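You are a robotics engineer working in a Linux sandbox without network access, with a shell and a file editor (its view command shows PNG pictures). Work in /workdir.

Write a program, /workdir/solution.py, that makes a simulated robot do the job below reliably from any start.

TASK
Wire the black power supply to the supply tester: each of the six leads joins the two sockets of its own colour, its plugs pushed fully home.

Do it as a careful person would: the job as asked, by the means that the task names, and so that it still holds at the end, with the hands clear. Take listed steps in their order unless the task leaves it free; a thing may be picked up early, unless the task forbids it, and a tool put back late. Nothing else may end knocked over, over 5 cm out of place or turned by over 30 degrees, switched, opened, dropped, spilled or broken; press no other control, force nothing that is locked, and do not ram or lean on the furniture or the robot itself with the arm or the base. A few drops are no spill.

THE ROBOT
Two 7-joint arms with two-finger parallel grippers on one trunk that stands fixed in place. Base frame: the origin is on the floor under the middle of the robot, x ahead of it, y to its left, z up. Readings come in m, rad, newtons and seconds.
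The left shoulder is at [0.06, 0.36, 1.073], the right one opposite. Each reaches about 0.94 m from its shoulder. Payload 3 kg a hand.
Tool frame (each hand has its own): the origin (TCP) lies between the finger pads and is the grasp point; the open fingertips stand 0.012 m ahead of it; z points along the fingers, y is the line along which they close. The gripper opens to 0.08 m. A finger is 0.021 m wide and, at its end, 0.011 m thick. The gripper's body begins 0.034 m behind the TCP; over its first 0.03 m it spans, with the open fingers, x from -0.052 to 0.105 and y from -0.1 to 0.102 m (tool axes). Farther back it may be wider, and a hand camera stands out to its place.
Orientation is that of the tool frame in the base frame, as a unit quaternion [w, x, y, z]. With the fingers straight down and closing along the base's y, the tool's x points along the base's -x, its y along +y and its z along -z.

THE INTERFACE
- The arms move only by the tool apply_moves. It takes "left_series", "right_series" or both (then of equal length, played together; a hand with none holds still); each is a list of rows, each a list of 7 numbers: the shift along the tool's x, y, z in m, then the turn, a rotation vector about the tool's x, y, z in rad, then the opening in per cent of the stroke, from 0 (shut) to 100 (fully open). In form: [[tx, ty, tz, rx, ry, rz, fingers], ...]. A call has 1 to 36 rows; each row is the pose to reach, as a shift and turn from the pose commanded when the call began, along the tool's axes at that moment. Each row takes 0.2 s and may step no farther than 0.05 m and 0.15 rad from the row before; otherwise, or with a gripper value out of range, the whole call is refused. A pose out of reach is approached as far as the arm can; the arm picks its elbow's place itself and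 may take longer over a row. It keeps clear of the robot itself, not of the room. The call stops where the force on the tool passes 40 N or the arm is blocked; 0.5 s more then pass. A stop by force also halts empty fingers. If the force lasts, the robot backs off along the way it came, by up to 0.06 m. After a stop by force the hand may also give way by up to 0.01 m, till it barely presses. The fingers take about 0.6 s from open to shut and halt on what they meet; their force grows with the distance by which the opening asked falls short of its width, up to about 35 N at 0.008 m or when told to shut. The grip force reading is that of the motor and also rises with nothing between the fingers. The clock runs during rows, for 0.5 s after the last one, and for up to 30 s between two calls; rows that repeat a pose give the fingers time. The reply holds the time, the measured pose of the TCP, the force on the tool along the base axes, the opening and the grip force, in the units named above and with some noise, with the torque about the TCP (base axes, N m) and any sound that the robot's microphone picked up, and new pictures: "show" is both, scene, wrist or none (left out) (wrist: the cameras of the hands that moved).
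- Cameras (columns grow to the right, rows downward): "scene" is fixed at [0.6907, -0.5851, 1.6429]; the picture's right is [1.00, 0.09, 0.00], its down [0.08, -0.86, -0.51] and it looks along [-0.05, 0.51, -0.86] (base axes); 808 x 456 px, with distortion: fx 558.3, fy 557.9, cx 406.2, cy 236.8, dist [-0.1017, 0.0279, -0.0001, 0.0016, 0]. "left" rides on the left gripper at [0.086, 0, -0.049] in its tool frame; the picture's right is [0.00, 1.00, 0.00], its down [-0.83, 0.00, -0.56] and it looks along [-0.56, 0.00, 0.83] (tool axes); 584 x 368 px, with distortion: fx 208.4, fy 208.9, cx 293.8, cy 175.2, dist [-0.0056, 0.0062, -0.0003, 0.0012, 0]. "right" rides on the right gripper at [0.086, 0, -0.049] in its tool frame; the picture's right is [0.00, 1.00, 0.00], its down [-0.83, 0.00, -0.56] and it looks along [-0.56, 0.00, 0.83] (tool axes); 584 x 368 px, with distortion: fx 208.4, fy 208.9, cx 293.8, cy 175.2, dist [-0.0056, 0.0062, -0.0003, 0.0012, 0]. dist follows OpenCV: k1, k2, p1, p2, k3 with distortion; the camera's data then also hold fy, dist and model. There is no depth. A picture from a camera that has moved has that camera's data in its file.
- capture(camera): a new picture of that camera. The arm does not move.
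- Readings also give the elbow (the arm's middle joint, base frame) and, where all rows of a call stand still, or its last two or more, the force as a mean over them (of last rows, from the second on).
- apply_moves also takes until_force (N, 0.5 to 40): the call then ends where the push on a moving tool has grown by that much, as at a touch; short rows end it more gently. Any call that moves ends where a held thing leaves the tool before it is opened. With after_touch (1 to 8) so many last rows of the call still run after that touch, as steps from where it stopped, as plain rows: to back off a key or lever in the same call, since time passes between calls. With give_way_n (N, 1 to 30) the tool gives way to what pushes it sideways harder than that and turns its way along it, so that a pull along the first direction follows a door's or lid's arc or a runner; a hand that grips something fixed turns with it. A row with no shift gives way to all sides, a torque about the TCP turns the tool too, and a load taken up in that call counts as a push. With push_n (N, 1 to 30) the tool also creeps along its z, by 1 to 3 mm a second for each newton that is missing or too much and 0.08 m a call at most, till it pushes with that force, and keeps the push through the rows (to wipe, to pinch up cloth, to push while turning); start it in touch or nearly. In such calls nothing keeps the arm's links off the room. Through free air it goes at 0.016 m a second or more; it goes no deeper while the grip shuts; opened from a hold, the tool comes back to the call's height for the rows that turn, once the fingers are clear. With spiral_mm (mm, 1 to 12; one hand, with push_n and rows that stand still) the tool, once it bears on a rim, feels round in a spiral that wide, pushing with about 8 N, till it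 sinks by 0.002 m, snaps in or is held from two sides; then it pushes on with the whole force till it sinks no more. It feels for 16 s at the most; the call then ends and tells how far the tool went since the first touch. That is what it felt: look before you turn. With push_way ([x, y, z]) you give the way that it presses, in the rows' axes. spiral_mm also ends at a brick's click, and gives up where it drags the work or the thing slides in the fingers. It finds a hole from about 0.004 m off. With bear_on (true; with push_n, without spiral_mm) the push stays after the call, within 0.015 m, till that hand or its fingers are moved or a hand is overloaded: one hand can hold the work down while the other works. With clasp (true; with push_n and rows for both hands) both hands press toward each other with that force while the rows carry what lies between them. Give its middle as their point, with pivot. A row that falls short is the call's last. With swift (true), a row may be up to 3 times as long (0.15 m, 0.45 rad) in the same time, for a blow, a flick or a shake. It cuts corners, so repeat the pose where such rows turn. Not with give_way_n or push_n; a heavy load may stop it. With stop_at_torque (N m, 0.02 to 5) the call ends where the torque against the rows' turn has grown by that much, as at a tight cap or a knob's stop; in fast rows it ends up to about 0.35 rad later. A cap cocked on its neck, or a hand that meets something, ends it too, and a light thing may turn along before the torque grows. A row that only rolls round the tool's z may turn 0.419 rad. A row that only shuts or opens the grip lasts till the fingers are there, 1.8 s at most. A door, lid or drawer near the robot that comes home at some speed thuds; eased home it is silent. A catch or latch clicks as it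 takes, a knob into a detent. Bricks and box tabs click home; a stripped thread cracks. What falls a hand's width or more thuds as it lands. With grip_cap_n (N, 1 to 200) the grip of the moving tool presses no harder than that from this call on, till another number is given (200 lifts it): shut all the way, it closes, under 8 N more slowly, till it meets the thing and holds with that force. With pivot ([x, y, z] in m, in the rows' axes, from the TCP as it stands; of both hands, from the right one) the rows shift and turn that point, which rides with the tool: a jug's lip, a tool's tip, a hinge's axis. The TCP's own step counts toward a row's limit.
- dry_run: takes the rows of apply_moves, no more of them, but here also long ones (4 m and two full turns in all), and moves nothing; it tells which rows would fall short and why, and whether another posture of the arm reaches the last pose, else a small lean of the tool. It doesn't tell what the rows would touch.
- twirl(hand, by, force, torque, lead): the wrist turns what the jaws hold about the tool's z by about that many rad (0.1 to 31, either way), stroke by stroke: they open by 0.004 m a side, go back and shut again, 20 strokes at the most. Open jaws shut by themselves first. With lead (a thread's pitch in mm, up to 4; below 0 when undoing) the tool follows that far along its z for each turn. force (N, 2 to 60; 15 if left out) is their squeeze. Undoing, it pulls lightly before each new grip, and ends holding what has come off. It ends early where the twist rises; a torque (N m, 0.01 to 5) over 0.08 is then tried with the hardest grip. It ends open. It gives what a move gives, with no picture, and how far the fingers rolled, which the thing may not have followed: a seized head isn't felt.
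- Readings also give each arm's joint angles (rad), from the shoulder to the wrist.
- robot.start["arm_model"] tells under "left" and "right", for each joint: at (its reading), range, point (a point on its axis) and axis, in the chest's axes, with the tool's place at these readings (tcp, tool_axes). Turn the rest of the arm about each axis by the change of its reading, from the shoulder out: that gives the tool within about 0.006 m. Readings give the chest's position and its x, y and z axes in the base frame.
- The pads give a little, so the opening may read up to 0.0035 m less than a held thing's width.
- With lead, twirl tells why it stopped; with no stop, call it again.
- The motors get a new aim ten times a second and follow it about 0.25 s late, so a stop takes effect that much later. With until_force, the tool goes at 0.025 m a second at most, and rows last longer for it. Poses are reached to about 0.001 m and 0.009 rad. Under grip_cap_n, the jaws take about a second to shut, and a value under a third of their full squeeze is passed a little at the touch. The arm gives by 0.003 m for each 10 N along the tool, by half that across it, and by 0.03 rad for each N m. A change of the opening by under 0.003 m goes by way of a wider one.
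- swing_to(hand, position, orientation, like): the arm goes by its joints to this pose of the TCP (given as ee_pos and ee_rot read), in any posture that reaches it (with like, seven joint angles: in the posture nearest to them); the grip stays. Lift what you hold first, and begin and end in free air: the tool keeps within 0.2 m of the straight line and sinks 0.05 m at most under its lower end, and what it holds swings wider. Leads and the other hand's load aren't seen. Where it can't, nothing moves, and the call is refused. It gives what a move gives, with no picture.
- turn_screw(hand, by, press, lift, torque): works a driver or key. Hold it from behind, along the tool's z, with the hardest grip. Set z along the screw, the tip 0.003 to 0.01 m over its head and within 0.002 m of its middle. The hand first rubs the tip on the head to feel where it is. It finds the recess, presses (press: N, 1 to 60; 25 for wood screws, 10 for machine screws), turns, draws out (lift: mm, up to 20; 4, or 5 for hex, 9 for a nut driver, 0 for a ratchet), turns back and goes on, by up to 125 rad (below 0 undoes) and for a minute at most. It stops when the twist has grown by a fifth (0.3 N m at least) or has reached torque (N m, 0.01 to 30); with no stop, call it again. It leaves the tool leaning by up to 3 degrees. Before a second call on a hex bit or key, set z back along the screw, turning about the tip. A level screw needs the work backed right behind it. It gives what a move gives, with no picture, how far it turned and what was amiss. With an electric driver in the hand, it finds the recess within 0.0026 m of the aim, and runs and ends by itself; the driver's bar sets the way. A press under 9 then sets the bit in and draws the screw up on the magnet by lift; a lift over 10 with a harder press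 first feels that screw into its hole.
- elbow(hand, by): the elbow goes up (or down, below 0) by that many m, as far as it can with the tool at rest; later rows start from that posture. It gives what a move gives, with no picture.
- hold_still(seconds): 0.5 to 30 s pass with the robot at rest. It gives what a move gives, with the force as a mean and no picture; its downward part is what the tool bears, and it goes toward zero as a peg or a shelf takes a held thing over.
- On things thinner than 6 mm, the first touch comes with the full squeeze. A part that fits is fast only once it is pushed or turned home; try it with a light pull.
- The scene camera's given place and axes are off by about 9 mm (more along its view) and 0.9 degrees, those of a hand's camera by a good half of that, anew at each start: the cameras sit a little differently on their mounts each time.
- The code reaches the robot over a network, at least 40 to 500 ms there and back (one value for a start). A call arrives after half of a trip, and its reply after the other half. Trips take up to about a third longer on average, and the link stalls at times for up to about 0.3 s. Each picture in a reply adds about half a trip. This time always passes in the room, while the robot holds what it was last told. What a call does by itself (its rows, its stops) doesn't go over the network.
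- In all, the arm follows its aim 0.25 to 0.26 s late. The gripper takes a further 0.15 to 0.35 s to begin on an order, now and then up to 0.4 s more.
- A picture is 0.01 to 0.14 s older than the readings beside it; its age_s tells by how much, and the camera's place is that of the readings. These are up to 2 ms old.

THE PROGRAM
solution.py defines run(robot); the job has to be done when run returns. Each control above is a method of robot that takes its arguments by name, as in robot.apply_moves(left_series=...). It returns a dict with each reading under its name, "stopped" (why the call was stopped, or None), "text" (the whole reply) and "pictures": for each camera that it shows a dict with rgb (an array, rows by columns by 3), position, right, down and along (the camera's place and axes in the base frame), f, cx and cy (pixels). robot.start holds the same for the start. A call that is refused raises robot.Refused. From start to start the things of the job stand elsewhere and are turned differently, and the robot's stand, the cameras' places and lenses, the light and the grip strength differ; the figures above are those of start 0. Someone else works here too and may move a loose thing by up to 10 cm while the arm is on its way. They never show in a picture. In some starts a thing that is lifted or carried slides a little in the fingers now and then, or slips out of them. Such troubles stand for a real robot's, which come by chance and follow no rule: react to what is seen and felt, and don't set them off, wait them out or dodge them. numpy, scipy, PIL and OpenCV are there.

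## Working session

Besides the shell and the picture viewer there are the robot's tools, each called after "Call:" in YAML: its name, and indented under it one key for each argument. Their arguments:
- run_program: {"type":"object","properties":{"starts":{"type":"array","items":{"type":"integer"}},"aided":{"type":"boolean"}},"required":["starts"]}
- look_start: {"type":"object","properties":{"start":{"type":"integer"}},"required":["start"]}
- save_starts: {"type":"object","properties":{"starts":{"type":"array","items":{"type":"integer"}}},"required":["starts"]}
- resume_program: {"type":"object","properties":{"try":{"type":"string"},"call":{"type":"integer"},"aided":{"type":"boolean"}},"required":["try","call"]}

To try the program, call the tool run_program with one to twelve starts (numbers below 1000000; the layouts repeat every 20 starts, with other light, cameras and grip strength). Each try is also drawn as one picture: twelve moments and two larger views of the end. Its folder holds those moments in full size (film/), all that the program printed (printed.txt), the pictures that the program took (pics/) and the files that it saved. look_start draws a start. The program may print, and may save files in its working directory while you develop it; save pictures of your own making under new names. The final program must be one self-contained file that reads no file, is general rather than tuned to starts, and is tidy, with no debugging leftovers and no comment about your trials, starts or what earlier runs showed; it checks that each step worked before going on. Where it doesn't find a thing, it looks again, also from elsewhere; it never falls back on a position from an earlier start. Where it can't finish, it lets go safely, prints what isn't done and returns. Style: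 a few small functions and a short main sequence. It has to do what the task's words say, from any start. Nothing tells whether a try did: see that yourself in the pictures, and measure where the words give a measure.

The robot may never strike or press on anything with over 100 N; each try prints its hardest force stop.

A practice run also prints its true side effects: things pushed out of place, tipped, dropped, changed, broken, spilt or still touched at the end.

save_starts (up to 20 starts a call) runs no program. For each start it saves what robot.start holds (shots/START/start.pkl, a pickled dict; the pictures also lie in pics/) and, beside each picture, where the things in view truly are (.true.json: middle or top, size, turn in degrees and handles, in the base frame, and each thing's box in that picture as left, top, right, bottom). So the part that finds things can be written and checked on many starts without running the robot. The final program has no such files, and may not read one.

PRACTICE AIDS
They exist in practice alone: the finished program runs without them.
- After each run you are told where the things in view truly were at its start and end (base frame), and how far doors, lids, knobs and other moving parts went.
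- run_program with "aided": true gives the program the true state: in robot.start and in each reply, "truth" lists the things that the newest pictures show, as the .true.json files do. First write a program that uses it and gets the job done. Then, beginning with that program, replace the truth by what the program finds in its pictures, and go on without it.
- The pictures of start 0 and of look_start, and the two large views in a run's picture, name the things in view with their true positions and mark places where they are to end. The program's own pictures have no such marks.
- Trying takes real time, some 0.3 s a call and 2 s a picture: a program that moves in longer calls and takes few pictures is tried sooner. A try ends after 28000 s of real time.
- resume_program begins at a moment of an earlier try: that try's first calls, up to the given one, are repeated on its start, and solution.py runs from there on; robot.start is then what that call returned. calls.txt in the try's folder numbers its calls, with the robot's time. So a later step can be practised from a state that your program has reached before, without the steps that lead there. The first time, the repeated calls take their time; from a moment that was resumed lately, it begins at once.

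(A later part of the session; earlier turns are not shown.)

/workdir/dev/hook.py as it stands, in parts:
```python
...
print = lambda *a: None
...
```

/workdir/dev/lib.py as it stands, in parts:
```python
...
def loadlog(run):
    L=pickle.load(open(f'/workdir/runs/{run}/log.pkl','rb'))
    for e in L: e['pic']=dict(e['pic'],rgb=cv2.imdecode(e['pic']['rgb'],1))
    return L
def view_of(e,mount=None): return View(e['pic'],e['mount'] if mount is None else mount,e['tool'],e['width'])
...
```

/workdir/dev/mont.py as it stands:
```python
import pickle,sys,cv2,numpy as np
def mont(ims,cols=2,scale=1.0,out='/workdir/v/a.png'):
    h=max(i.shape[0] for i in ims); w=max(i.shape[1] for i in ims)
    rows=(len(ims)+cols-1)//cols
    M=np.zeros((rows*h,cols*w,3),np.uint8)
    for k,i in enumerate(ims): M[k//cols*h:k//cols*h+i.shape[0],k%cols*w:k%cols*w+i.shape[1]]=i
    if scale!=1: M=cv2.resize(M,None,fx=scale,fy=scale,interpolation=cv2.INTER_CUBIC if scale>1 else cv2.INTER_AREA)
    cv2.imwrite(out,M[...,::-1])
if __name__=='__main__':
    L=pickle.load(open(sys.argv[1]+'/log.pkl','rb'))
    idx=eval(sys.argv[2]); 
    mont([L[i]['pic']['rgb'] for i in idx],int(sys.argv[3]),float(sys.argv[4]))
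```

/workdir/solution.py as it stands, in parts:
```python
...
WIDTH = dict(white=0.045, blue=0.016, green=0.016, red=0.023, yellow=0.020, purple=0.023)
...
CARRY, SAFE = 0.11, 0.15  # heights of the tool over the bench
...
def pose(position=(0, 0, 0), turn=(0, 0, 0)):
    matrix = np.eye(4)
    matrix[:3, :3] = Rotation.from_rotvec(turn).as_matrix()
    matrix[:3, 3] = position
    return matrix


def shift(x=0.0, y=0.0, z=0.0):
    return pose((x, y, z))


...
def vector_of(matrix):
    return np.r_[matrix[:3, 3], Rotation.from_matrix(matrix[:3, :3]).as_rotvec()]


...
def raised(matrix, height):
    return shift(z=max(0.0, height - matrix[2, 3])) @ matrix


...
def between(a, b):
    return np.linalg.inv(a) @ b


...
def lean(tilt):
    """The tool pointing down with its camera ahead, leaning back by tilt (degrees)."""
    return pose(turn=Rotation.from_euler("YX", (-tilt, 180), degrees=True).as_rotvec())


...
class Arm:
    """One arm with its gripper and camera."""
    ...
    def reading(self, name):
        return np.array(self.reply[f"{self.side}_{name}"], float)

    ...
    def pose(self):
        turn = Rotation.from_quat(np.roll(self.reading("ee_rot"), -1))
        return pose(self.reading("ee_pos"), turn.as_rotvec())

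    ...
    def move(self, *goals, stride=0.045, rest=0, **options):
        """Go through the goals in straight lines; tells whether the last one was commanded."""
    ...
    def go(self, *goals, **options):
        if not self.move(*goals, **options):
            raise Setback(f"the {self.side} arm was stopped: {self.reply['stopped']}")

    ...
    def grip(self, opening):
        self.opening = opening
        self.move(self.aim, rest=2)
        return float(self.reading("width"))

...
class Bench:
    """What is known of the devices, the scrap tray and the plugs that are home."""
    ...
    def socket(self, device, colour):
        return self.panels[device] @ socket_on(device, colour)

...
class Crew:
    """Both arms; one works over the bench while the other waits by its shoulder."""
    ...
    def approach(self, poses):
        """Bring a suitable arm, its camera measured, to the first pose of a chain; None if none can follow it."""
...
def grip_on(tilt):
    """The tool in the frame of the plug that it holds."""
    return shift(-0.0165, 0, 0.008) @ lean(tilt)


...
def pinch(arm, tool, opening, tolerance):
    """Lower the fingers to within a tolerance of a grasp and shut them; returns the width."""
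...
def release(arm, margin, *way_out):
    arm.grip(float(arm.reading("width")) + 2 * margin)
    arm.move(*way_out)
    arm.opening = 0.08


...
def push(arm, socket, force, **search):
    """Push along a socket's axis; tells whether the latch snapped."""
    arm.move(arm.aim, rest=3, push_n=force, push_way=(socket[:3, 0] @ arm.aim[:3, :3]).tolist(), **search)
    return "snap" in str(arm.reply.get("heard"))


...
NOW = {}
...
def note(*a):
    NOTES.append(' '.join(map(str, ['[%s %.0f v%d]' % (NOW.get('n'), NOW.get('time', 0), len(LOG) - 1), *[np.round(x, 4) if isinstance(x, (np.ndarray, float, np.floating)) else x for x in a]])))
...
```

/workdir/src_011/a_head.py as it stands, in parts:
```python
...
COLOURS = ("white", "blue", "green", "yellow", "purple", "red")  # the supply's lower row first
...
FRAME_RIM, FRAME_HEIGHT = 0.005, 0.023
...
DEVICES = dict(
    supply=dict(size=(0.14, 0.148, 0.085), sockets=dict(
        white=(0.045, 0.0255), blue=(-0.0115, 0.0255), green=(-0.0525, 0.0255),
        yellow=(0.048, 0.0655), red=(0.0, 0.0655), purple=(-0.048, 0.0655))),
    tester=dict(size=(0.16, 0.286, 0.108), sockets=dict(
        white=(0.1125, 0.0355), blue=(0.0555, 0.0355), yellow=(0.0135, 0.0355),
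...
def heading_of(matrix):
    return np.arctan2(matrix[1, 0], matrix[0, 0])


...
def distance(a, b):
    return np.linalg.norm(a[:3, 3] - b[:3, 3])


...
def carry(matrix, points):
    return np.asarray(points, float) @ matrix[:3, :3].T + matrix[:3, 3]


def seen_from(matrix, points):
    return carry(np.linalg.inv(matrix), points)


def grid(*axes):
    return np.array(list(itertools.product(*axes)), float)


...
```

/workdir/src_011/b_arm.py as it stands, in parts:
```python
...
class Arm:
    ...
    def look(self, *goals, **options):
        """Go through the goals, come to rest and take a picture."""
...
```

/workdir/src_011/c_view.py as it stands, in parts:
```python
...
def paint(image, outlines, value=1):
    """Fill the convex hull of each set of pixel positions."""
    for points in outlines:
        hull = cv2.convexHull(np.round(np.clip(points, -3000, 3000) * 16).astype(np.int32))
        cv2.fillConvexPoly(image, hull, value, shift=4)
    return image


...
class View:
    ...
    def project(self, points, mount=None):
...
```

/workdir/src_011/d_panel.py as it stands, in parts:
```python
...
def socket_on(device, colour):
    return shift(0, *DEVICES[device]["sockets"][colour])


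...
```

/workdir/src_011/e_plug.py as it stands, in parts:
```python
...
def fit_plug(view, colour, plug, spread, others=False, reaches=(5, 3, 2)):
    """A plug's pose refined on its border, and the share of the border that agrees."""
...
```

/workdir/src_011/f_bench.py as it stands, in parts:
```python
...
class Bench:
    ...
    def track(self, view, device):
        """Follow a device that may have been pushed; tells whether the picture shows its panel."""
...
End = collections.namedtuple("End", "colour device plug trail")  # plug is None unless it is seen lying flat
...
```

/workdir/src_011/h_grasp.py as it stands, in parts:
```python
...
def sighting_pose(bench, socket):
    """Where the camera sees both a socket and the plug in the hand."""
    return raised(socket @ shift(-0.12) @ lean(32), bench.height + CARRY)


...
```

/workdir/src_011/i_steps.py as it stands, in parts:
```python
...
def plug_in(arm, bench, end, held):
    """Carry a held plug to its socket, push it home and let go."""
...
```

```bash
cd /workdir/dev; cat > t31.py <<'EOF'
from lib import *
for run in sys.argv[1:]:
    L=pickle.load(open(f'/workdir/runs/{run}/log.pkl','rb')); out=[]
    SS=pickle.load(open(f'/workdir/runs/{run}/scenes.pkl','rb'))
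    for k,S in enumerate(SS):
        if ('tester','white') not in S['filled']: continue
        tr=L[S['views'][1]]['truth']; so=S['panels']['tester']@socket_on('tester','white'); P=[t for t in tr if t['name']=='white plug']
        if not P: continue
        t=min(P,key=lambda t:np.linalg.norm(t['centre']-so[:3,3])); e=seen_from(so,t['centre'])*1000
        out.append('%.1f/%.0f/%.0f'%(e[0]+12.5,(t['yaw']+90-np.degrees(heading_of(so))+180)%360-180,t['tilt']-90))
    print(run[9:],' '.join(out[:14]+out[-2:]))
print([t for t in tr if 'white' in t['name'] or 'tester' in t['name']])
EOF
python3 t31.py 011_start{1,3,18,14,4,5,7,13,16,19}; grep -A3 "ready" ../runs/011_start14/notes.txt | head -4 | cut -c1-250;  grep -A3 "ready" ../runs/011_start1/notes.txt | head -4 | cut -c1-250
```

```text
1 0.8/0/-1 -1.2/0/0 -0.9/0/2 -0.6/0/2 -1.0/0/2 -1.2/0/2 -1.4/0/2 -1.2/-0/2 -1.1/-0/2 -1.3/-0/2 -1.5/0/2 -1.5/0/2 -0.9/-0/2 -1.3/-1/2 -1.1/-0/2 -1.2/-0/2
3 0.8/0/0 0.2/1/0 -1.6/-1/7 -3.0/-2/7 -3.0/-3/7 -3.6/-4/6 -3.7/-5/6 -3.6/-5/5 -3.8/-5/5 -3.0/-5/5 -3.8/-5/5 -3.4/-5/5 -3.3/-6/5 -2.5/-6/5 -3.5/-5/4 -2.8/-6/4
18 -0.2/-0/0 -1.5/-1/0 -2.4/-2/7 -3.3/-5/6 -3.6/-7/6 -4.3/-6/6 -3.9/-6/6 -3.9/-7/6 -3.6/-7/5 -4.0/-7/5 -3.5/-7/5 -3.5/-7/5 -3.1/-7/5 -4.5/-7/5 -4.7/-6/5 -4.0/-6/5
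14 -0.8/-1/-1 -0.9/-1/-1 -2.1/-0/2 -4.2/-2/8 -4.7/-4/8 -5.3/-6/6 -5.4/-6/6 -5.5/-6/6 -5.2/-6/6 -5.3/-6/6 -5.2/-6/6 -4.8/-7/6 -4.8/-7/6 -4.5/-7/6 -5.2/-8/8 -4.6/-8/8
4 0.8/0/-1 0.5/-0/0 0.8/-0/0 0.8/-0/0 0.0/-1/2 -0.8/-0/2 -0.4/-0/2 -0.9/-0/2 -0.6/-0/2 -0.1/-0/2 0.0/-0/2 -0.1/-0/2 -0.3/-0/2 -0.8/-0/2 -0.0/-1/2 -0.2/-1/2
5 0.5/-0/-1 -0.0/-0/0 -2.7/-4/7 -2.1/-5/6 -2.7/-5/6 -2.1/-5/6 -2.5/-5/6 -2.6/-5/6 -2.3/-6/6 -2.6/-6/5 -2.0/-5/5 -2.5/-5/5 -2.2/-5/5 -2.2/-5/5 -2.5/-6/5 -3.0/-6/5
7 -0.4/1/-1 1.1/-1/0 0.8/-1/0 0.3/-1/0 -0.1/-1/1 0.6/-1/1 0.1/-1/1 0.2/-0/1 -0.1/-0/1 0.1/-0/1 0.2/-0/1 -0.3/-0/1 0.7/-0/1 0.4/-0/1 -0.0/-0/2 -0.2/-0/2
13 -0.7/-1/-1 -0.8/-1/1 -0.4/-0/6 -1.1/-1/5 -1.7/-1/5 -1.9/-1/4 -1.8/-1/4 -1.5/-1/4 -1.3/-1/4 -1.2/-2/4 -1.5/-2/4 -1.5/-2/3 -1.0/-2/3 -1.3/-2/3 -1.0/-2/3 -1.5/-2/3
16 -1.4/-0/-2 -1.2/-0/-1 -1.3/-1/0 -1.2/-1/0 -1.3/-1/0 -1.5/-1/0 -1.5/-1/0 -1.2/-1/0 -1.6/-1/1 -0.4/-1/1 -0.4/-1/1 -0.5/-1/1 -0.1/-1/1 -1.7/-1/1 -1.6/-1/3 -1.4/-1/3
19 0.0/0/0 0.5/0/0 0.7/0/3 0.3/0/3 -0.0/0/3 0.1/0/2 -0.3/0/2 0.4/0/2 -0.4/0/2 0.1/0/2 0.2/0/2 -0.3/0/2 -0.1/0/2 -0.2/0/2 0.2/0/3 -0.2/0/3
[{'name': 'white lead', 'centre': [0.465, -0.08, 0.756], 'corners': [[0.435, -0.15, 0.748], [0.593, -0.072, 0.774], [0.478, 0.046, 0.765], [0.394, -0.107, 0.746]], 'top_z': 0.774}, {'name': 'white plug', 'centre': [0.494, 0.062, 0.766], 'size': [0.045, 0.015, 0.043], 'yaw': -45.0, 'tilt': 91, 'foot_top_z': [0.758, 0.774]}, {'name': 'white plug', 'centre': [0.61, -0.057, 0.775], 'size': [0.045, 0.015, 0.043], 'yaw': -49.0, 'tilt': 93, 'foot_top_z': [0.766, 0.784]}]
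[57 126 v19] ready [-0.0131  0.0002 -0.0003  0.0028 -0.0013  0.0043] [-0.2  0.5 -0.2]
[58 132 v19]    apply_moves snap stopped in row 4 (right hand): it sank and bears again, or is held from two sides; the commanded pose is now t ['the right tool went since the first touch: [0.0087, 0.0171, 0.0005]']
[58 132 v19] pushed True [ 0.0108  0.0036 -0.      0.0111  0.0479 -0.0477] [-1.2  0.3  0.3]
[61 138 v19] travel right False 0.0 [ 1.   0.  -0.2  2.6  1.1  0.   2. ]
[38 77 v14] ready [-0.0132 -0.0001 -0.0001  0.0044  0.005   0.0005] [-0.7 -0.1 -0.2]
[39 81 v14]    apply_moves snap stopped in row 4 (left hand): it sank and bears again, or is held from two sides; the commanded pose is now th ['the left tool went since the first touch: [0.0049, 0.0055, 0.0004]']
[39 81 v14] pushed True [-0.0005  0.0004  0.0004  0.005   0.0253 -0.0037] [-0.9 -0.7 -0.3]
[42 87 v14] travel left False 0.0025 [ 0.5  0.2  0.3  2.2 -0.8  0.9 -1.1]
```

```bash
cd /workdir; cat dev/mk; grep "SCENE 5\|SCENE 3\|SURVEY" runs/011_start18/notes.txt | head -8; cat > dev/x_latch.py <<'EOF'

def state(arm, bench, tag):
    arm.go(arm.aim, show="both")
    out=[]
    for d,c in sorted(bench.filled):
        so=bench.socket(d,c); P=[t for t in NOW['truth'] if t['name']==c+' plug']
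        if not P: continue
        t=min(P,key=lambda t:np.linalg.norm(t['centre']-so[:3,3])); e=seen_from(so,t['centre'])*1000
        out.append('%s%s %.1f,%.1f,%.1f y%.0f t%.0f'%(d[0],c[0],e[0]+12.5,e[1],e[2],(t['yaw']+90-np.degrees(heading_of(so))+180)%360-180,t['tilt']-90))
    note('STATE',tag,' | '.join(out))
def reseat(crew,d,c):
    bench=crew.bench; so=bench.socket(d,c); tool=so@shift(-.002)@grip_on(30)
    arm=crew.approach([raised(tool,bench.height+CARRY),tool])
    w=pinch(arm,tool,WIDTH[c]+.009,.004); state(arm,bench,'gripped %.4f'%w)
    l=push(arm,so,12); note('REPUSH',d,c,l,vector_of(between(tool,arm.pose)),arm.reading('ft_force')@so[:3,:3])
    state(arm,bench,'pushed')
    release(arm,.003,raised(pose(-.008*so[:3,0])@arm.aim,bench.height+SAFE)); state(arm,bench,'after')
def press(crew,d,c,back,depths):
    bench=crew.bench; so=bench.socket(d,c); tool=so@shift(-back,0,.016)@lean(30)@shift(z=-.004)
    arm=crew.approach([raised(tool,bench.height+CARRY),tool]); arm.grip(0); arm.go(shift(z=.01)@tool)
    for z in depths:
        arm.move(shift(z=-z)@tool,stride=.004,rest=3); f=arm.reading('ft_force')@so[:3,:3]
        state(arm,bench,'down %s %.3f %s'%(c,z,f.round(1)))
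        arm.move(shift(z=.012)@tool,rest=3); state(arm,bench,'   up')
    arm.move(raised(arm.aim,bench.height+SAFE))
def _run(robot):
    crew=Crew.__new__(Crew); crew.arms=[Arm(robot,s) for s in ('left','right')]
    crew.bench=bench=Bench(None); bench.panels=PANELS; bench.filled=FILLED
    for a in crew.arms: a.calibrated=True
    crew.active=min(crew.arms,key=lambda a:a.pose[2,3])
    state(crew.active,bench,'begin')
    for d,c in (('tester','white'),('tester','blue'),('supply','white')): reseat(crew,d,c)
    press(crew,'tester','blue',.036,(.004,.007,.01,.013,.017)); reseat(crew,'tester','blue')
    press(crew,'tester','white',.036,(.004,.007,.01,.013,.017)); reseat(crew,'tester','white')
EOF
python3 - <<'EOF'
import pickle,numpy as np
S=pickle.load(open('/workdir/runs/011_start18/scenes.pkl','rb'))[5]
open('/workdir/dev/x_latch.py','a').write('PANELS={k:np.array(v) for k,v in %r.items()}\nFILLED=%r\n'%({k:v.tolist() for k,v in S['panels'].items()},S['filled']))
EOF
dev/mk dev/x_latch.py; tail -3 solution.py | cut -c1-100; python3 -c "import solution"
```

```text
#!/bin/bash
cd /workdir; cat src/[a-z]_*.py "$@" dev/hook.py > solution.py
[23 45 v11] SURVEY 0.15 0.1 1.0 right
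[65 145 v23] SURVEY 0.162 0.2 1.0 left
[99 217 v30] SURVEY 0.0312 0.05 1.0 right
[119 254 v36] SURVEY 0.1063 0.1 1.0 right
[119 254 v36] SCENE 3 6968
[149 326 v43] SURVEY 0.0336 0.05 1.0 right
[184 403 v50] SURVEY -0.1452 -0.1 1.0 right
[184 403 v50] SCENE 5 7000
        _pickle.dump(LOG, open('log.pkl', 'wb'))
        _pickle.dump(SCENES, open('scenes.pkl', 'wb'))
        open('notes.txt', 'w').write('\n'.join(NOTES) + '\n')
```

```bash
cd /workdir; sed -i 's/^def _run/def run/' dev/x_latch.py; dev/mk dev/x_latch.py
```

```text
(no output)
```

Call:
resume_program:
  try: "011_start18"
  call: 184
  aided: true

```text
start 18: the program ran to its end; ended at 408 s after 7 calls; force stops 2, the hardest at 40 N; side effects: none; picture: runs/012_start18/film.png
truly, at the start (base frame, m): white lead middle [0.304, -0.087, 0.744]; white plug middle [0.381, 0.018, 0.747], turned -52.0 degrees; white plug middle [0.423, -0.037, 0.747], turned -52.0 degrees; red lead middle [0.465, -0.177, 0.743]; red plug middle [0.514, -0.061, 0.747], turned -34.0 degrees; red plug middle [0.553, -0.088, 0.747], turned -34.0 degrees; blue lead middle [0.533, -0.224, 0.743]; blue plug middle [0.591, -0.115, 0.747], turned -37.0 degrees; blue plug middle [0.623, -0.139, 0.747], turned -37.0 degrees; purple lead middle [0.574, -0.312, 0.743]; purple plug middle [0.642, -0.207, 0.747], turned -44.0 degrees; purple plug middle [0.676, -0.24, 0.747], turned -44.0 degrees; yellow lead middle [0.654, -0.382, 0.743]; yellow plug middle [0.706, -0.269, 0.747], turned -35.0 degrees; yellow plug middle [0.742, -0.294, 0.747], turned -35.0 degrees; green lead middle [0.79, -0.388, 0.743]
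truly, at the end (base frame, m): white lead middle [0.458, -0.076, 0.755]; white plug middle [0.486, 0.07, 0.766], turned -44.0 degrees; white plug middle [0.607, -0.062, 0.774], turned -52.0 degrees; red lead middle [0.465, -0.176, 0.743]; red plug middle [0.514, -0.061, 0.747], turned -34.0 degrees; red plug middle [0.551, -0.084, 0.747], turned -32.0 degrees; blue lead middle [0.507, -0.116, 0.761]; blue plug middle [0.526, 0.03, 0.766], turned -43.0 degrees; blue plug middle [0.651, -0.102, 0.777], turned -46.0 degrees; purple lead middle [0.574, -0.312, 0.743]; purple plug middle [0.642, -0.207, 0.747], turned -44.0 degrees; purple plug middle [0.676, -0.24, 0.747], turned -44.0 degrees; yellow lead middle [0.654, -0.382, 0.743]; yellow plug middle [0.706, -0.269, 0.747], turned -35.0 degrees; yellow plug middle [0.742, -0.294, 0.747], turned -35.0 degrees; green lead middle [0.79, -0.388, 0.743]
```

```bash
cd /workdir; cut -c1-220 runs/012_start18/notes.txt
```

```text
[1 396 v-1] STATE begin sb -1.7,-1.8,0.5 y2 t-1 | sw -1.7,-1.8,0.5 y1 t0 | tb -3.1,-1.0,1.5 y-1 t-3 | tw -6.4,1.4,-1.5 y-7 t6
[2 400 v-1] travel right False 0.0036 [0.6 0.5 0.  2.1 1.3 0.1 1.7]
[7 408 v-1]    apply_moves None stopped in row 6 (right hand): the force on the tool passed its limit at 40 N (the readings are from after the []
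[7 408 v-1] pinch 0.054 False [ 0.006   0.0022 -0.01  ] 0.7952 [ 0.3 -0.4 -0.2]
[7 408 v-1] CRASH most recent call last):
  File "solution.py", line 1510, in run
    _run(Spy(robot))
    ~~~~^^^^^^^^^^^^
  File "solution.py", line 1456, in run
    for d,c in (('tester','white'),('tester','blue'),('supply','white')): reseat(crew,d,c)
                                                                          ~~~~~~^^^^^^^^^^
  File "solution.py", line 1438, in reseat
    w=pinch(arm,tool,WIDTH[c]+.009,.004); state(arm,bench,'gripped %.4f'%w)
  File "solution.py", line 1208, in pinch
    raise Setback("the fingers came down on something")
<run_path>.Setback: the fingers came down on something

[7 408 v-1] cpu 0.1499
```

```bash
cd /workdir; sed -i "s/WIDTH\[c\]+.009,.004/WIDTH[c]+.017,.004/; s/shift(-.002)@grip_on/shift(-.002,.002*(c=='white' and d=='tester'))@grip_on/" dev/x_latch.py; dev/mk dev/x_latch.py
```

```text
(no output)
```

Call:
resume_program:
  try: "011_start18"
  call: 184
  aided: true

```text
start 18: the program ran to its end; ended at 526 s after 70 calls; force stops 1, the hardest at 40 N; side effects: none; picture: runs/013_start18/film.png
truly, at the start (base frame, m): white lead middle [0.304, -0.087, 0.744]; white plug middle [0.381, 0.018, 0.747], turned -52.0 degrees; white plug middle [0.423, -0.037, 0.747], turned -52.0 degrees; red lead middle [0.465, -0.177, 0.743]; red plug middle [0.514, -0.061, 0.747], turned -34.0 degrees; red plug middle [0.553, -0.088, 0.747], turned -34.0 degrees; blue lead middle [0.533, -0.224, 0.743]; blue plug middle [0.591, -0.115, 0.747], turned -37.0 degrees; blue plug middle [0.623, -0.139, 0.747], turned -37.0 degrees; purple lead middle [0.574, -0.312, 0.743]; purple plug middle [0.642, -0.207,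 0.747], turned -44.0 degrees; purple plug middle [0.676, -0.24, 0.747], turned -44.0 degrees; yellow lead middle [0.654, -0.382, 0.743]; yellow plug middle [0.706, -0.269, 0.747], turned -35.0 degrees; yellow plug middle [0.742, -0.294, 0.747], turned -35.0 degrees; green lead middle [0.79, -0.388, 0.743]
truly, at the end (base frame, m): white lead middle [0.459, -0.075, 0.755]; white plug middle [0.485, 0.071, 0.766], turned -45.0 degrees; white plug middle [0.608, -0.06, 0.774], turned -53.0 degrees; red lead middle [0.465, -0.176, 0.743]; red plug middle [0.514, -0.061, 0.747], turned -34.0 degrees; red plug middle [0.551, -0.084, 0.747], turned -32.0 degrees; blue lead middle [0.503, -0.115, 0.754]; blue plug middle [0.526, 0.03, 0.766], turned -42.0 degrees; blue plug middle [0.646, -0.103, 0.772], turned -50.0 degrees; purple lead middle [0.574, -0.312, 0.743]; purple plug middle [0.642, -0.207, 0.747], turned -44.0 degrees; purple plug middle [0.676, -0.24, 0.747], turned -44.0 degrees; yellow lead middle [0.654, -0.382, 0.743]; yellow plug middle [0.706, -0.269, 0.747], turned -35.0 degrees; yellow plug middle [0.742, -0.294, 0.747], turned -35.0 degrees; green lead middle [0.79, -0.388, 0.743]
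```

```bash
cd /workdir; grep -v travel runs/013_start18/notes.txt | cut -c1-200 | sed 's/^\[[^]]*\] //; s/sb[^|]*| //'
```

```text
STATE begin sw -1.7,-1.8,0.5 y1 t0 | tb -3.1,-1.0,1.5 y-1 t-3 | tw -6.4,1.4,-1.5 y-7 t6
pinch 0.062 True [0.0004 0.0016 0.0003] 0.7834 [-1.5 -1.3  2.2]
STATE gripped 0.0460 sw -1.7,-1.8,0.5 y1 t0 | tb -3.1,-1.0,0.5 y-1 t2 | tw -6.4,1.4,-1.5 y-7 t6
REPUSH tester white False [ 0.0012  0.0011  0.0014 -0.0035 -0.0025 -0.0005] [-10.3323   1.0504   0.8   ]
STATE pushed sw -1.7,-1.8,0.5 y1 t0 | tb -2.4,-0.2,0.5 y-1 t2 | tw -5.0,1.4,-1.5 y-6 t6
STATE after sw -1.7,-1.8,0.5 y1 t0 | tb -1.7,0.5,0.5 y-1 t2 | tw -5.0,1.4,-1.5 y-7 t5
pinch 0.033 True [-0.0005 -0.0005  0.0002] 0.7831 [ 0.3  0.1 -0.1]
STATE gripped 0.0149 sw -1.7,-1.8,0.5 y1 t0 | tb -1.7,0.5,0.5 y-2 t2 | tw -4.3,2.1,-1.5 y-7 t5
REPUSH tester blue False [-0.0003 -0.0003  0.     -0.0037 -0.013   0.0075] [-10.7543   0.7643   2.4   ]
STATE pushed sw -1.7,-1.8,0.5 y1 t0 | tb -1.7,0.5,0.5 y-1 t1 | tw -4.3,2.1,-1.5 y-8 t5
STATE after sw -1.7,-1.8,0.5 y1 t0 | tb -1.0,-0.2,0.5 y-1 t1 | tw -4.3,2.1,-1.5 y-8 t5
pinch 0.062 True [-0.0005 -0.0008  0.0003] 0.773 [ 0.7  1.  -0.1]
STATE gripped 0.0443 sw -1.7,-0.4,0.5 y1 t0 | tb -1.0,-0.2,0.5 y-1 t1 | tw -4.3,2.1,-1.5 y-8 t5
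REPUSH supply white False [-0.0008  0.0006  0.0004 -0.0054 -0.0047  0.0024] [-12.7971  -2.7647   0.6   ]
STATE pushed sw -1.7,-0.4,0.5 y1 t0 | tb -1.0,-0.2,0.5 y-1 t1 | tw -4.3,2.1,-1.5 y-8 t5
STATE after sw -1.7,-0.4,0.5 y0 t0 | tb -1.0,-0.2,0.5 y-1 t1 | tw -4.3,2.1,-1.5 y-8 t5
STATE down blue 0.004 [-2.5 -0.2  1.4] sw -1.7,-0.4,0.5 y0 t0 | tb -1.0,-0.2,-0.5 y-1 t4 | tw -4.3,2.1,-1.5 y-8 t5
STATE    up sw -1.7,-0.4,0.5 y0 t0 | tb -1.7,0.5,-0.5 y-1 t4 | tw -4.3,2.1,-1.5 y-8 t5
STATE down blue 0.007 [-2.1 -0.   5.3] sw -1.7,-0.4,0.5 y0 t0 | tb -1.7,0.5,-1.5 y-1 t7 | tw -4.3,2.1,-1.5 y-8 t5
STATE    up sw -1.7,-0.4,0.5 y0 t0 | tb -1.7,0.5,-1.5 y-1 t6 | tw -4.3,2.1,-1.5 y-8 t5
STATE down blue 0.010 [-5.4  1.9  7.5] sw -1.7,-0.4,0.5 y0 t0 | tb -2.4,-0.2,-3.5 y-1 t12 | tw -4.3,2.1,-1.5 y-8 t5
STATE    up sw -1.7,-0.4,0.5 y0 t0 | tb -2.4,-0.2,-1.5 y-1 t7 | tw -4.3,2.1,-1.5 y-8 t5
STATE down blue 0.013 [-3.1 -1.3  9.2] sw -1.7,-0.4,0.5 y0 t0 | tb -2.4,-0.2,-4.5 y-1 t17 | tw -4.3,2.1,-1.5 y-8 t5
STATE    up sw -1.7,-0.4,0.5 y0 t0 | tb -3.2,0.5,-1.5 y-2 t7 | tw -4.3,2.1,-1.5 y-8 t5
STATE down blue 0.017 [-6.9 -0.7 13.5] sw -1.7,-0.4,0.5 y0 t0 | tb -3.2,0.5,-6.5 y-2 t22 | tw -4.3,2.1,-1.5 y-8 t5
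STATE    up sw -1.7,-0.4,0.5 y0 t0 | tb -7.4,1.8,-3.5 y-5 t11 | tw -4.3,2.1,-1.5 y-8 t5
   apply_moves None stopped in row 3 (right hand): the force on the tool passed its limit at 40 N (the readings are from after the []
CRASH oach([raised(tool,bench.height+CARRY),tool])
  File "solution.py", line 993, in approach
    ~~~~~~~~~~~^^^^^^^^^^^^^^^^^
    arm.go(*self.route(arm.aim, goal))
    ~~~~~~^^^^^^^^^^^^^^^^^^^^^^^^^^^^
  File "solution.py", line 220, in go
    raise Setback(f"the {self.side} arm was stopped: {self.reply['stopped']}")
<run_path>.Setback: the right arm was stopped: stopped in row 3 (right hand): the force on the tool passed its limit at 40 N (the readings are from after the stop); the commanded pose is now the measu

cpu 0.9872
```

```bash
cd /workdir; tail -5 runs/013_start18/calls.txt; python3 - <<'EOF'
s=open('dev/x_latch.py').read()
s=s.replace("l=push(arm,so,12);","l=push(arm,so,24 if c=='white' else 18);")
s=s.replace("""    state(arm,bench,'pushed')
""","""    state(arm,bench,'pushed')
    if not l:
        arm.move(pose(0.008*so[:3,0])@arm.aim,stride=.002,rest=5); note('AGAIN',arm.reply.get('heard'),vector_of(between(tool,arm.pose)),arm.reading('ft_force')@so[:3,:3]); state(arm,bench,'again')
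        arm.move(pose(-0.002*so[:3,0])@arm.pose)
    v=[t for t in NOW['truth'] if t['name']=='blue plug']
""")
s=s.replace("""    for d,c in (('tester','white'),('tester','blue'),('supply','white')): reseat(crew,d,c)
    press(crew,'tester','blue',.036,(.004,.007,.01,.013,.017)); reseat(crew,'tester','blue')
    press(crew,'tester','white',.036,(.004,.007,.01,.013,.017)); reseat(crew,'tester','white')
""","""    reseat(crew,'tester','white')
    for z in (.004,.007,.012):
        v=crew.approach([sighting_pose(bench,bench.socket('tester','blue'))]).look(); bench.track(v,'tester')
        press(crew,'tester','blue',.036,(z,)); reseat(crew,'tester','blue')
""")
open('dev/x_latch.py','w').write(s)
EOF
dev/mk dev/x_latch.py
```

```text
250 519.2 s apply_moves
251 521.2 s apply_moves
252 522.2 s apply_moves
253 523.8 s apply_moves
254 525.5 s apply_moves
```

Call:
resume_program:
  try: "011_start18"
  call: 184
  aided: true

```text
start 18: the program ran to its end; ended at 563 s after 99 calls; force stops 3, the hardest at 44 N; side effects: none; picture: runs/014_start18/film.png
truly, at the start (base frame, m): white lead middle [0.304, -0.087, 0.744]; white plug middle [0.381, 0.018, 0.747], turned -52.0 degrees; white plug middle [0.423, -0.037, 0.747], turned -52.0 degrees; red lead middle [0.465, -0.177, 0.743]; red plug middle [0.514, -0.061, 0.747], turned -34.0 degrees; red plug middle [0.553, -0.088, 0.747], turned -34.0 degrees; blue lead middle [0.533, -0.224, 0.743]; blue plug middle [0.591, -0.115, 0.747], turned -37.0 degrees; blue plug middle [0.623, -0.139, 0.747], turned -37.0 degrees; purple lead middle [0.574, -0.312, 0.743]; purple plug middle [0.642, -0.207, 0.747], turned -44.0 degrees; purple plug middle [0.676, -0.24, 0.747], turned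 -44.0 degrees; yellow lead middle [0.654, -0.382, 0.743]; yellow plug middle [0.706, -0.269, 0.747], turned -35.0 degrees; yellow plug middle [0.742, -0.294, 0.747], turned -35.0 degrees; green lead middle [0.79, -0.388, 0.743]
truly, at the end (base frame, m): white lead middle [0.46, -0.075, 0.755]; white plug middle [0.486, 0.07, 0.766], turned -44.0 degrees; white plug middle [0.609, -0.058, 0.775], turned -53.0 degrees; red lead middle [0.465, -0.176, 0.743]; red plug middle [0.514, -0.061, 0.747], turned -34.0 degrees; red plug middle [0.551, -0.084, 0.747], turned -32.0 degrees; blue lead middle [0.508, -0.115, 0.758]; blue plug middle [0.526, 0.03, 0.766], turned -42.0 degrees; blue plug middle [0.652, -0.099, 0.775], turned -46.0 degrees; purple lead middle [0.574, -0.312, 0.743]; purple plug middle [0.642, -0.207, 0.747], turned -44.0 degrees; purple plug middle [0.676, -0.24, 0.747], turned -44.0 degrees; yellow lead middle [0.654, -0.382, 0.743]; yellow plug middle [0.706, -0.269, 0.747], turned -35.0 degrees; yellow plug middle [0.742, -0.294, 0.747], turned -35.0 degrees; green lead middle [0.79, -0.388, 0.743]
```

```bash
cd /workdir; grep -v travel runs/014_start18/notes.txt | cut -c1-200 | sed 's/^\[[^]]*\] //; s/sb[^|]*| //; s/sw[^|]*| //'
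```

```text
STATE begin tb -3.1,-1.0,1.5 y-1 t-3 | tw -6.4,1.4,-1.5 y-7 t6
pinch 0.062 True [0.0004 0.0016 0.0003] 0.7834 [-1.5 -1.3  2.2]
STATE gripped 0.0460 tb -3.1,-1.0,0.5 y-1 t2 | tw -6.4,1.4,-1.5 y-7 t6
   apply_moves None stopped in row 4 (right hand): the force on the tool passed its limit at 40 N (the readings are from after the []
REPUSH tester white False [ 0.004   0.0009  0.0024 -0.0106 -0.0021  0.0087] [ 1.0689 -1.0523  0.2   ]
STATE pushed tb 0.4,1.2,0.5 y-2 t2 | tw -2.2,1.4,-0.5 y-4 t4
AGAIN None [ 0.004   0.0009  0.0024 -0.0106 -0.0021  0.0087] [-30.1639   5.1377   3.1   ]
STATE again tb 0.4,1.2,0.5 y-2 t2 | tw -2.2,1.4,-0.5 y-4 t4
STATE after tb 0.4,1.2,0.5 y-2 t1 | tw -2.2,1.4,-0.5 y-7 t4
track tester 38 [-0.0028  0.0034 -0.014 ]
STATE down blue 0.004 [0.3 0.1 0.6] tb 1.7,-3.1,-0.5 y-1 t2 | tw -1.0,-0.8,-0.5 y-6 t4
STATE    up tb 1.7,-3.1,-0.5 y-1 t2 | tw -1.0,-0.8,-0.5 y-6 t4
pinch 0.033 True [ 0.0001 -0.0007  0.0001] 0.7835 [ 1.1 -0.2  0. ]
STATE gripped 0.0144 tb 1.7,-3.1,0.5 y-1 t0 | tw -1.0,-0.8,-0.5 y-6 t4
REPUSH tester blue False [ 0.0004  0.0027 -0.0006 -0.0023 -0.0033  0.0016] [-16.5807  -1.8471   3.4   ]
STATE pushed tb 2.4,-2.4,0.5 y-1 t0 | tw -1.0,-0.8,-0.5 y-6 t4
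   apply_moves None stopped in row 5 (right hand): the force on the tool passed its limit at 44 N (the readings are from after the []
AGAIN None [ 0.0006  0.0029 -0.0005 -0.0033 -0.0079  0.004 ] [-4.9257  2.0851  2.1   ]
STATE again tb 3.1,-3.1,0.5 y0 t0 | tw -1.0,-0.8,-0.5 y-7 t4
STATE after tb 2.4,-2.4,0.5 y0 t0 | tw -1.0,-0.8,-0.5 y-7 t4
track tester 35 [-0.0005  0.0001 -0.0005]
STATE down blue 0.007 [-0.5 -0.6  2.5] tb 2.2,-3.2,-1.5 y0 t6 | tw -0.5,-0.9,-0.5 y-7 t4
STATE    up tb 2.2,-3.2,-1.5 y0 t5 | tw -0.5,-0.9,-0.5 y-7 t4
pinch 0.033 True [ 0.0014 -0.0002  0.0009] 0.7834 [ 0.5  0.5 -0.5]
STATE gripped 0.0147 tb 2.2,-3.2,-0.5 y-2 t3 | tw -0.5,-0.9,-0.5 y-7 t4
REPUSH tester blue False [ 0.0013  0.0026  0.0001 -0.0083 -0.0092  0.0087] [-19.2471  -2.7639   2.4   ]
STATE pushed tb 2.9,-2.5,-0.5 y-2 t2 | tw -0.5,-0.9,-0.5 y-7 t4
   apply_moves None stopped in row 5 (right hand): the force on the tool passed its limit at 43 N (the readings are from after the []
AGAIN None [ 0.0015  0.0029  0.0001 -0.0059 -0.0182  0.0043] [-4.9738  1.0206  2.8   ]
STATE again tb 2.9,-2.5,-0.5 y-1 t2 | tw -0.5,-0.9,-0.5 y-7 t4
STATE after tb 2.9,-2.5,-0.5 y-1 t2 | tw -0.5,-0.9,-0.5 y-7 t4
track tester 42 [0.     0.0001 0.0015]
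STATE down blue 0.012 [-0.3 -0.4  3.6] tb 2.3,-3.4,-2.5 y0 t11 | tw -0.4,-1.0,-0.5 y-7 t4
STATE    up tb 2.3,-3.4,-1.5 y0 t7 | tw -0.4,-1.0,-0.5 y-7 t4
pinch 0.033 True [ 0.0005  0.0004 -0.0004] 0.7841 [ 0.1 -0.1 -0.3]
STATE gripped 0.0145 tb 1.5,-2.7,-1.5 y-2 t5 | tw -0.4,-1.0,-0.5 y-7 t4
REPUSH tester blue False [ 0.0011  0.0029 -0.0008 -0.0021 -0.0027  0.0072] [-16.6398  -2.469    4.4   ]
STATE pushed tb 2.9,-2.6,-0.5 y-1 t4 | tw -0.4,-1.0,-0.5 y-7 t4
AGAIN None [ 0.0016  0.0031 -0.0007  0.     -0.013   0.0066] [-36.0414   2.0062   8.2   ]
STATE again tb 2.9,-2.6,-0.5 y-1 t4 | tw -0.4,-1.0,-0.5 y-7 t4
STATE after tb 2.3,-3.4,-0.5 y0 t4 | tw -0.4,-1.0,-0.5 y-7 t4
cpu 3.6385
```

```bash
cd /workdir; python3 - <<'EOF'
s=open('dev/x_latch.py').read()
i=s.index("    reseat(crew,'tester','white')"); j=s.index("PANELS={")
s=s[:i]+"""    for d,c in (('tester','white'),('supply','white'),('tester','blue')):
        bench.track(crew.approach([sighting_pose(bench,bench.socket(d,c))]).look(),d)
        if c=='blue': press(crew,'tester','blue',.036,(.012,))
        so=bench.socket(d,c); tool=so@shift(-.002*(d=='tester'),.002*(c=='white' and d=='tester'))@grip_on(30)
        arm=crew.approach([raised(tool,bench.height+CARRY),tool])
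        w=pinch(arm,tool,WIDTH[c]+.017,.004); state(arm,bench,'gripped %.4f'%w); t0=arm.pose; log=[]
        for k in range(9):
            arm.move(pose(-.0015*so[:3,0])@arm.aim,rest=2); log.append('%.1f:%.1f%s'%(((arm.pose-t0)[:3,3]@so[:3,0])*1000,arm.reading('ft_force')@so[:3,0],arm.reply.get('heard') or ''))
        note('PULL',d,c,*log); state(arm,bench,'pulled')
        arm.move(pose(-.015*so[:3,0])@arm.aim)
        held=between(tool,so@shift(-.002*(d=='tester'),.002*(c=='white' and d=='tester')))
        plug_in(arm,bench,End(c,d,None,None),held); state(arm,bench,'again')
        for _ in range(2): robot.hold_still(seconds=30); state(arm,bench,'later')
"""+s[j:]
open('dev/x_latch.py','w').write(s)
EOF
dev/mk dev/x_latch.py
```

```text
(no output)
```

Call:
resume_program:
  try: "011_start18"
  call: 184
  aided: true

```text
start 18: the program ran to its end; ended at 412 s after 9 calls; force stops 0; side effects: psu white b is still touched; picture: runs/015_start18/film.png
truly, at the start (base frame, m): white lead middle [0.304, -0.087, 0.744]; white plug middle [0.381, 0.018, 0.747], turned -52.0 degrees; white plug middle [0.423, -0.037, 0.747], turned -52.0 degrees; red lead middle [0.465, -0.177, 0.743]; red plug middle [0.514, -0.061, 0.747], turned -34.0 degrees; red plug middle [0.553, -0.088, 0.747], turned -34.0 degrees; blue lead middle [0.533, -0.224, 0.743]; blue plug middle [0.591, -0.115, 0.747], turned -37.0 degrees; blue plug middle [0.623, -0.139, 0.747], turned -37.0 degrees; purple lead middle [0.574, -0.312, 0.743]; purple plug middle [0.642, -0.207, 0.747], turned -44.0 degrees; purple plug middle [0.676, -0.24, 0.747], turned -44.0 degrees; yellow lead middle [0.654, -0.382, 0.743]; yellow plug middle [0.706, -0.269, 0.747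], turned -35.0 degrees; yellow plug middle [0.742, -0.294, 0.747], turned -35.0 degrees; green lead middle [0.79, -0.388, 0.743]
truly, at the end (base frame, m): white lead middle [0.458, -0.076, 0.753]; white plug middle [0.486, 0.07, 0.766], turned -44.0 degrees; white plug middle [0.607, -0.063, 0.772], turned -52.0 degrees; red lead middle [0.465, -0.176, 0.743]; red plug middle [0.514, -0.061, 0.747], turned -34.0 degrees; red plug middle [0.551, -0.084, 0.747], turned -32.0 degrees; blue lead middle [0.507, -0.116, 0.761]; blue plug middle [0.526, 0.03, 0.766], turned -43.0 degrees; blue plug middle [0.651, -0.102, 0.777], turned -46.0 degrees; purple lead middle [0.574, -0.312, 0.743]; purple plug middle [0.642, -0.207, 0.747], turned -44.0 degrees; purple plug middle [0.676, -0.24, 0.747], turned -44.0 degrees; yellow lead middle [0.654, -0.382, 0.743]; yellow plug middle [0.706, -0.269, 0.747], turned -35.0 degrees; yellow plug middle [0.742, -0.294, 0.747], turned -35.0 degrees; green lead middle [0.79, -0.388, 0.743]
```

```bash
cd /workdir; grep -v "travel\|pinch\|sight\|ready" runs/015_start18/notes.txt | cut -c1-170 | sed 's/^\[[^]]*\] //; s/sb[^|]*| //'
```

```text
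STATE begin sw -1.7,-1.8,0.5 y1 t0 | tb -3.1,-1.0,1.5 y-1 t-3 | tw -6.4,1.4,-1.5 y-7 t6
track tester 36 [-0.0053  0.009   0.0065]
   apply_moves None stopped in row 7 (right hand): the force on the tool changed by as much as was asked; the commanded pose now l []
CRASH Traceback (most recent call last):
  File "solution.py", line 1524, in run
    _run(Spy(robot))
    ~~~~^^^^^^^^^^^^
  File "solution.py", line 1465, in run
    raise Setback("the fingers came down on something")
<run_path>.Setback: the fingers came down on something

cpu 0.7322
```

```bash
cd /workdir; grep mount runs/011_start18/notes.txt | cut -c1-120; python3 - <<'EOF'
import re
m={l.split()[4]:[float(x) for x in re.search(r'\d \[(.*?)\]',l[l.index('mount'):])[1].split()] for l in open('runs/011_start18/notes.txt') if '] mount' in l}
s=open('dev/x_latch.py').read().replace("a.calibrated=True","a.calibrated=True; a.mount[:]=%r[a.side]"%m)
open('dev/x_latch.py','w').write(s)
EOF
dev/mk dev/x_latch.py
```

```text
[12 22 v6] mount right 4 [-0.0043  0.0045 -0.0168 -0.0019 -0.0026 -0.0024] 0.1586 [array([ 0.6999, -0.1342,  0.74  ,  0.
[54 123 v18] mount left 5 [ 0.0034  0.0018  0.0015  0.0017 -0.0034 -0.0096] 0.2214 [array([ 0.7001, -0.1312,  0.74  ,  0
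```

Call:
resume_program:
  try: "011_start18"
  call: 184
  aided: true

```text
start 18: the program ran to its end; ended at 570 s after 63 calls; force stops 0; side effects: psu white a is still touched; picture: runs/016_start18/film.png
truly, at the start (base frame, m): white lead middle [0.304, -0.087, 0.744]; white plug middle [0.381, 0.018, 0.747], turned -52.0 degrees; white plug middle [0.423, -0.037, 0.747], turned -52.0 degrees; red lead middle [0.465, -0.177, 0.743]; red plug middle [0.514, -0.061, 0.747], turned -34.0 degrees; red plug middle [0.553, -0.088, 0.747], turned -34.0 degrees; blue lead middle [0.533, -0.224, 0.743]; blue plug middle [0.591, -0.115, 0.747], turned -37.0 degrees; blue plug middle [0.623, -0.139, 0.747], turned -37.0 degrees; purple lead middle [0.574, -0.312, 0.743]; purple plug middle [0.642, -0.207, 0.747], turned -44.0 degrees; purple plug middle [0.676, -0.24, 0.747], turned -44.0 degrees; yellow lead middle [0.654, -0.382, 0.743]; yellow plug middle [0.706, -0.269, 0.747], turned -35.0 degrees; yellow plug middle [0.742, -0.294, 0.747], turned -35.0 degrees; green lead middle [0.79, -0.388, 0.743]
truly, at the end (base frame, m): white lead middle [0.46, -0.091, 0.756]; white plug middle [0.465, 0.051, 0.766], turned -44.0 degrees; white plug middle [0.613, -0.058, 0.775], turned -46.0 degrees; red lead middle [0.465, -0.176, 0.743]; red plug middle [0.514, -0.062, 0.747], turned -33.0 degrees; red plug middle [0.551, -0.084, 0.747], turned -32.0 degrees; blue lead middle [0.507, -0.129, 0.76]; blue plug middle [0.512, 0.015, 0.765], turned -37.0 degrees; blue plug middle [0.652, -0.098, 0.776], turned -48.0 degrees; purple lead middle [0.574, -0.312, 0.743]; purple plug middle [0.642, -0.207, 0.747], turned -44.0 degrees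; purple plug middle [0.676, -0.24, 0.747], turned -44.0 degrees; yellow lead middle [0.654, -0.382, 0.743]; yellow plug middle [0.706, -0.269, 0.747], turned -35.0 degrees; yellow plug middle [0.742, -0.294, 0.747], turned -35.0 degrees; green lead middle [0.79, -0.388, 0.743]
```

```bash
cd /workdir; grep -v "travel\|pinch\|sight\|ready" runs/016_start18/notes.txt | cut -c1-170 | sed 's/^\[[^]]*\] //; s/sb[^|]*| //'
```

```text
STATE begin sw -1.7,-1.8,0.5 y1 t0 | tb -3.1,-1.0,1.5 y-1 t-3 | tw -6.4,1.4,-1.5 y-7 t6
track tester 73 [-0.0015 -0.0007  0.005 ]
STATE gripped 0.0453 sw -1.7,-1.8,0.5 y1 t0 | tb -0.7,0.5,0.5 y-2 t-1 | tw -4.4,0.8,-1.5 y-4 t6
   apply_moves pop None []
PULL tester white -0.4:0.3 -0.7:3.5 -0.7:5.6 -3.1:5.2 -7.1:-0.3pop -8.1:0.8 -9.0:-0.7 -11.5:-0.8 -12.9:-0.0
STATE pulled sw -1.7,-1.8,0.5 y1 t0 | tb -0.7,0.5,0.5 y-2 t-1 | tw -16.4,1.4,-2.5 y-2 t6
hold 0.8452 [-1.   0.1  0.1] [ -0.4 -12.   -1. ] err [0.5 0.7 1.5] 2 tilt 98
track tester 75 [-0.0004  0.0001 -0.0005]
   apply_moves snap stopped in row 4 (right hand): it sank and bears again, or is held from two sides; the commanded pose is now t ['the right tool went since
pushed True [ 0.0041  0.0012  0.0002 -0.0058  0.0015 -0.0064] [ 2.1 -0.6  0.2]
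STATE again sw -1.7,-1.8,0.5 y1 t0 | tb -1.6,1.8,0.5 y-3 t-1 | tw -1.1,0.7,-1.5 y-1 t5
STATE later sw -1.7,-1.8,0.5 y1 t0 | tb -1.6,1.8,0.5 y-3 t-1 | tw -1.1,0.7,-1.5 y-1 t5
STATE later sw -1.7,-1.8,0.5 y1 t0 | tb -1.6,1.8,0.5 y-3 t-1 | tw -1.1,0.7,-1.5 y-1 t5
track supply 86 [-0.0005 -0.0009 -0.0012]
STATE gripped 0.0443 sw -0.6,-0.2,0.5 y1 t0 | tb -1.6,1.8,0.5 y-3 t-1 | tw -1.1,0.7,-0.5 y-1 t5
PULL supply white -0.1:3.7 -0.6:3.8 -1.6:4.1 -2.8:4.5 -4.4:4.6 -6.5:4.9 -8.0:4.7 -9.1:4.5 -10.4:4.7
STATE pulled sw -11.9,-0.3,0.5 y1 t1 | tb -1.6,1.8,0.5 y-3 t-1 | tw -1.1,0.7,-0.5 y-1 t5
   apply_moves None stopped in row 1 (right hand): the force on the tool changed by as much as was asked; the commanded pose now l []
CRASH  ~~~~~~~^^^^^^^^^^^^^^^^^^^^^^^^^^^^^^^^^^^
  File "solution.py", line 1329, in plug_in
  File "solution.py", line 247, in look
    self.go(*goals, **options)
    ~~~~~~~^^^^^^^^^^^^^^^^^^^
  File "solution.py", line 220, in go
    raise Setback(f"the {self.side} arm was stopped: {self.reply['stopped']}")
<run_path>.Setback: the right arm was stopped: stopped in row 1 (right hand): the force on the tool changed by as much as was asked; the commanded pose now lies on the ro

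cpu 1.4392
```

```bash
cd /workdir/dev; cat > t32.py <<'EOF'
from lib import *
import lib
lib.note=lambda *a: None
R=[]
for run in sys.argv[1:]:
    L=loadlog(run); SS=pickle.load(open(f'/workdir/runs/{run}/scenes.pkl','rb'))
    for k in range(2,len(SS),4):
        S=SS[k]; V=[view_of(L[i]) for i in S['views']]; tr=L[S['views'][1]]['truth']
        for d,c in S['filled']:
            so=S['panels'][d]@socket_on(d,c); P=[t for t in tr if t['name']==c+' plug']
            if not P: continue
            t=min(P,key=lambda t:np.linalg.norm(t['centre']-so[:3,3])); e=seen_from(so,t['centre'])*1000
            if abs(e[1])>6: continue
            yaw=(t['yaw']+90-np.degrees(heading_of(so))+90)%180-90; row=[]
            for v in V:
                y,z=DEVICES[d]['sockets'][c]
                frame=paint(np.zeros(v.labels.shape,np.uint8),[v.project(carry(so,grid((0,),np.array([-1,1])*(WIDTH[c]/2+FRAME_RIM),np.array([-1,1])*FRAME_HEIGHT/2)))])>0
                p,share=fit_plug(v,c,so,(.003,.001,.001,.01,.05,.08),frame,reaches=(4,3,2))
                s=vector_of(between(so,p)); row.append((share,s[0]*1000,np.degrees(s[5]),distance(v.camera,so)))
            R.append((d,c,e[0]+12.5,yaw,np.array(row)))
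pickle.dump(R,open('/tmp/seat.pk','wb'))
for d in DEVICES:
  for c in COLOURS:
    Q=[r for r in R if r[:2]==(d,c) and (r[4][:,0]>.4).sum()>=2]
    if not Q: continue
    m=np.array([np.median(r[4][r[4][:,0]>.4],0) for r in Q]); t=np.array([r[2:4] for r in Q])
    print(d,c,len(Q),sum(r[:2]==(d,c) for r in R),'depth err',np.percentile(m[:,1]-t[:,0],[0,10,50,90,100]).round(1),'yaw err',np.percentile(m[:,2]-t[:,1],[0,10,50,90,100]).round(1))
    if c=='white' and d=='tester': print(np.c_[t,m[:,1:3]].round(1)[::2].tolist())
EOF
python3 t32.py 011_start{1,2,3,18,14,5,7,16}
```

```text
supply white 22 50 depth err [-2.9 -0.9  0.5  1.7  1.9] yaw err [-4.  -1.8 -0.8 -0.   2. ]
supply blue 42 42 depth err [-1.  -0.5  1.   2.5  2.8] yaw err [-1.6 -0.2  1.9  3.6  5.2]
supply yellow 24 25 depth err [-1.9 -0.5  0.7  1.9  2.5] yaw err [-1.2 -0.5  1.6  5.6  6.5]
supply purple 8 8 depth err [-0.   0.5  1.6  2.4  2.8] yaw err [-2.6 -1.9 -1.2 -0.2  0.5]
supply red 1 1 depth err [0.5 0.5 0.5 0.5 0.5] yaw err [4.9 4.9 4.9 4.9 4.9]
tester white 51 51 depth err [-4.7 -2.  -0.1  1.5  2.1] yaw err [-2.8 -0.9  0.7  4.   7.7]
[[-1.2, 0.1, -1.1, 0.5], [-1.3, -0.1, -2.8, 0.3], [-1.4, -0.3, 0.7, 0.4], [-2.6, -3.0, -0.6, -2.3], [-2.5, -4.1, -3.3, -1.6], [-2.6, -3.3, -2.2, -1.1], [0.2, 0.7, -0.7, 0.3], [-3.0, -5.5, -2.4, -4.7], [-2.1, -5.6, -2.0, -6.5], [-3.2, -5.3, -1.6, -6.0], [-4.3, -6.4, -3.9, -5.1], [-4.5, -6.5, -2.7, -6.1], [-0.8, -0.7, -0.8, 0.6], [-5.2, -6.4, -4.9, -0.7], [-4.7, -7.9, -4.9, -0.7], [-0.0, -0.0, 0.8, -0.4], [-2.6, -5.5, -3.8, -5.1], [-2.4, -6.5, -3.1, -7.4], [1.1, -1.1, 1.2, -0.2], [0.1, -0.3, -0.2, -3.0], [0.2, -0.4, -2.4, -1.9], [-0.0, -0.4, -2.1, -2.4], [-1.5, -1.1, -0.7, -0.7], [-1.7, -0.8, -2.4, -0.3], [-1.5, -0.8, -2.3, -0.1], [-1.4, -0.9, -2.1, -0.5]]
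tester blue 42 42 depth err [-2.4 -0.5  1.1  2.1  2.4] yaw err [-3.2 -0.9  0.7  2.9  5.8]
tester yellow 24 24 depth err [-1.7 -0.8  0.9  2.5  3.1] yaw err [-3.4 -2.2 -0.1  3.   4.2]
tester purple 10 10 depth err [0.2 0.5 2.  2.7 2.8] yaw err [-3.2 -2.3 -0.9  0.1  0.2]
tester red 4 4 depth err [-0.4  0.1  1.6  2.3  2.4] yaw err [-1.8 -1.3  0.1  0.4  0.5]
```

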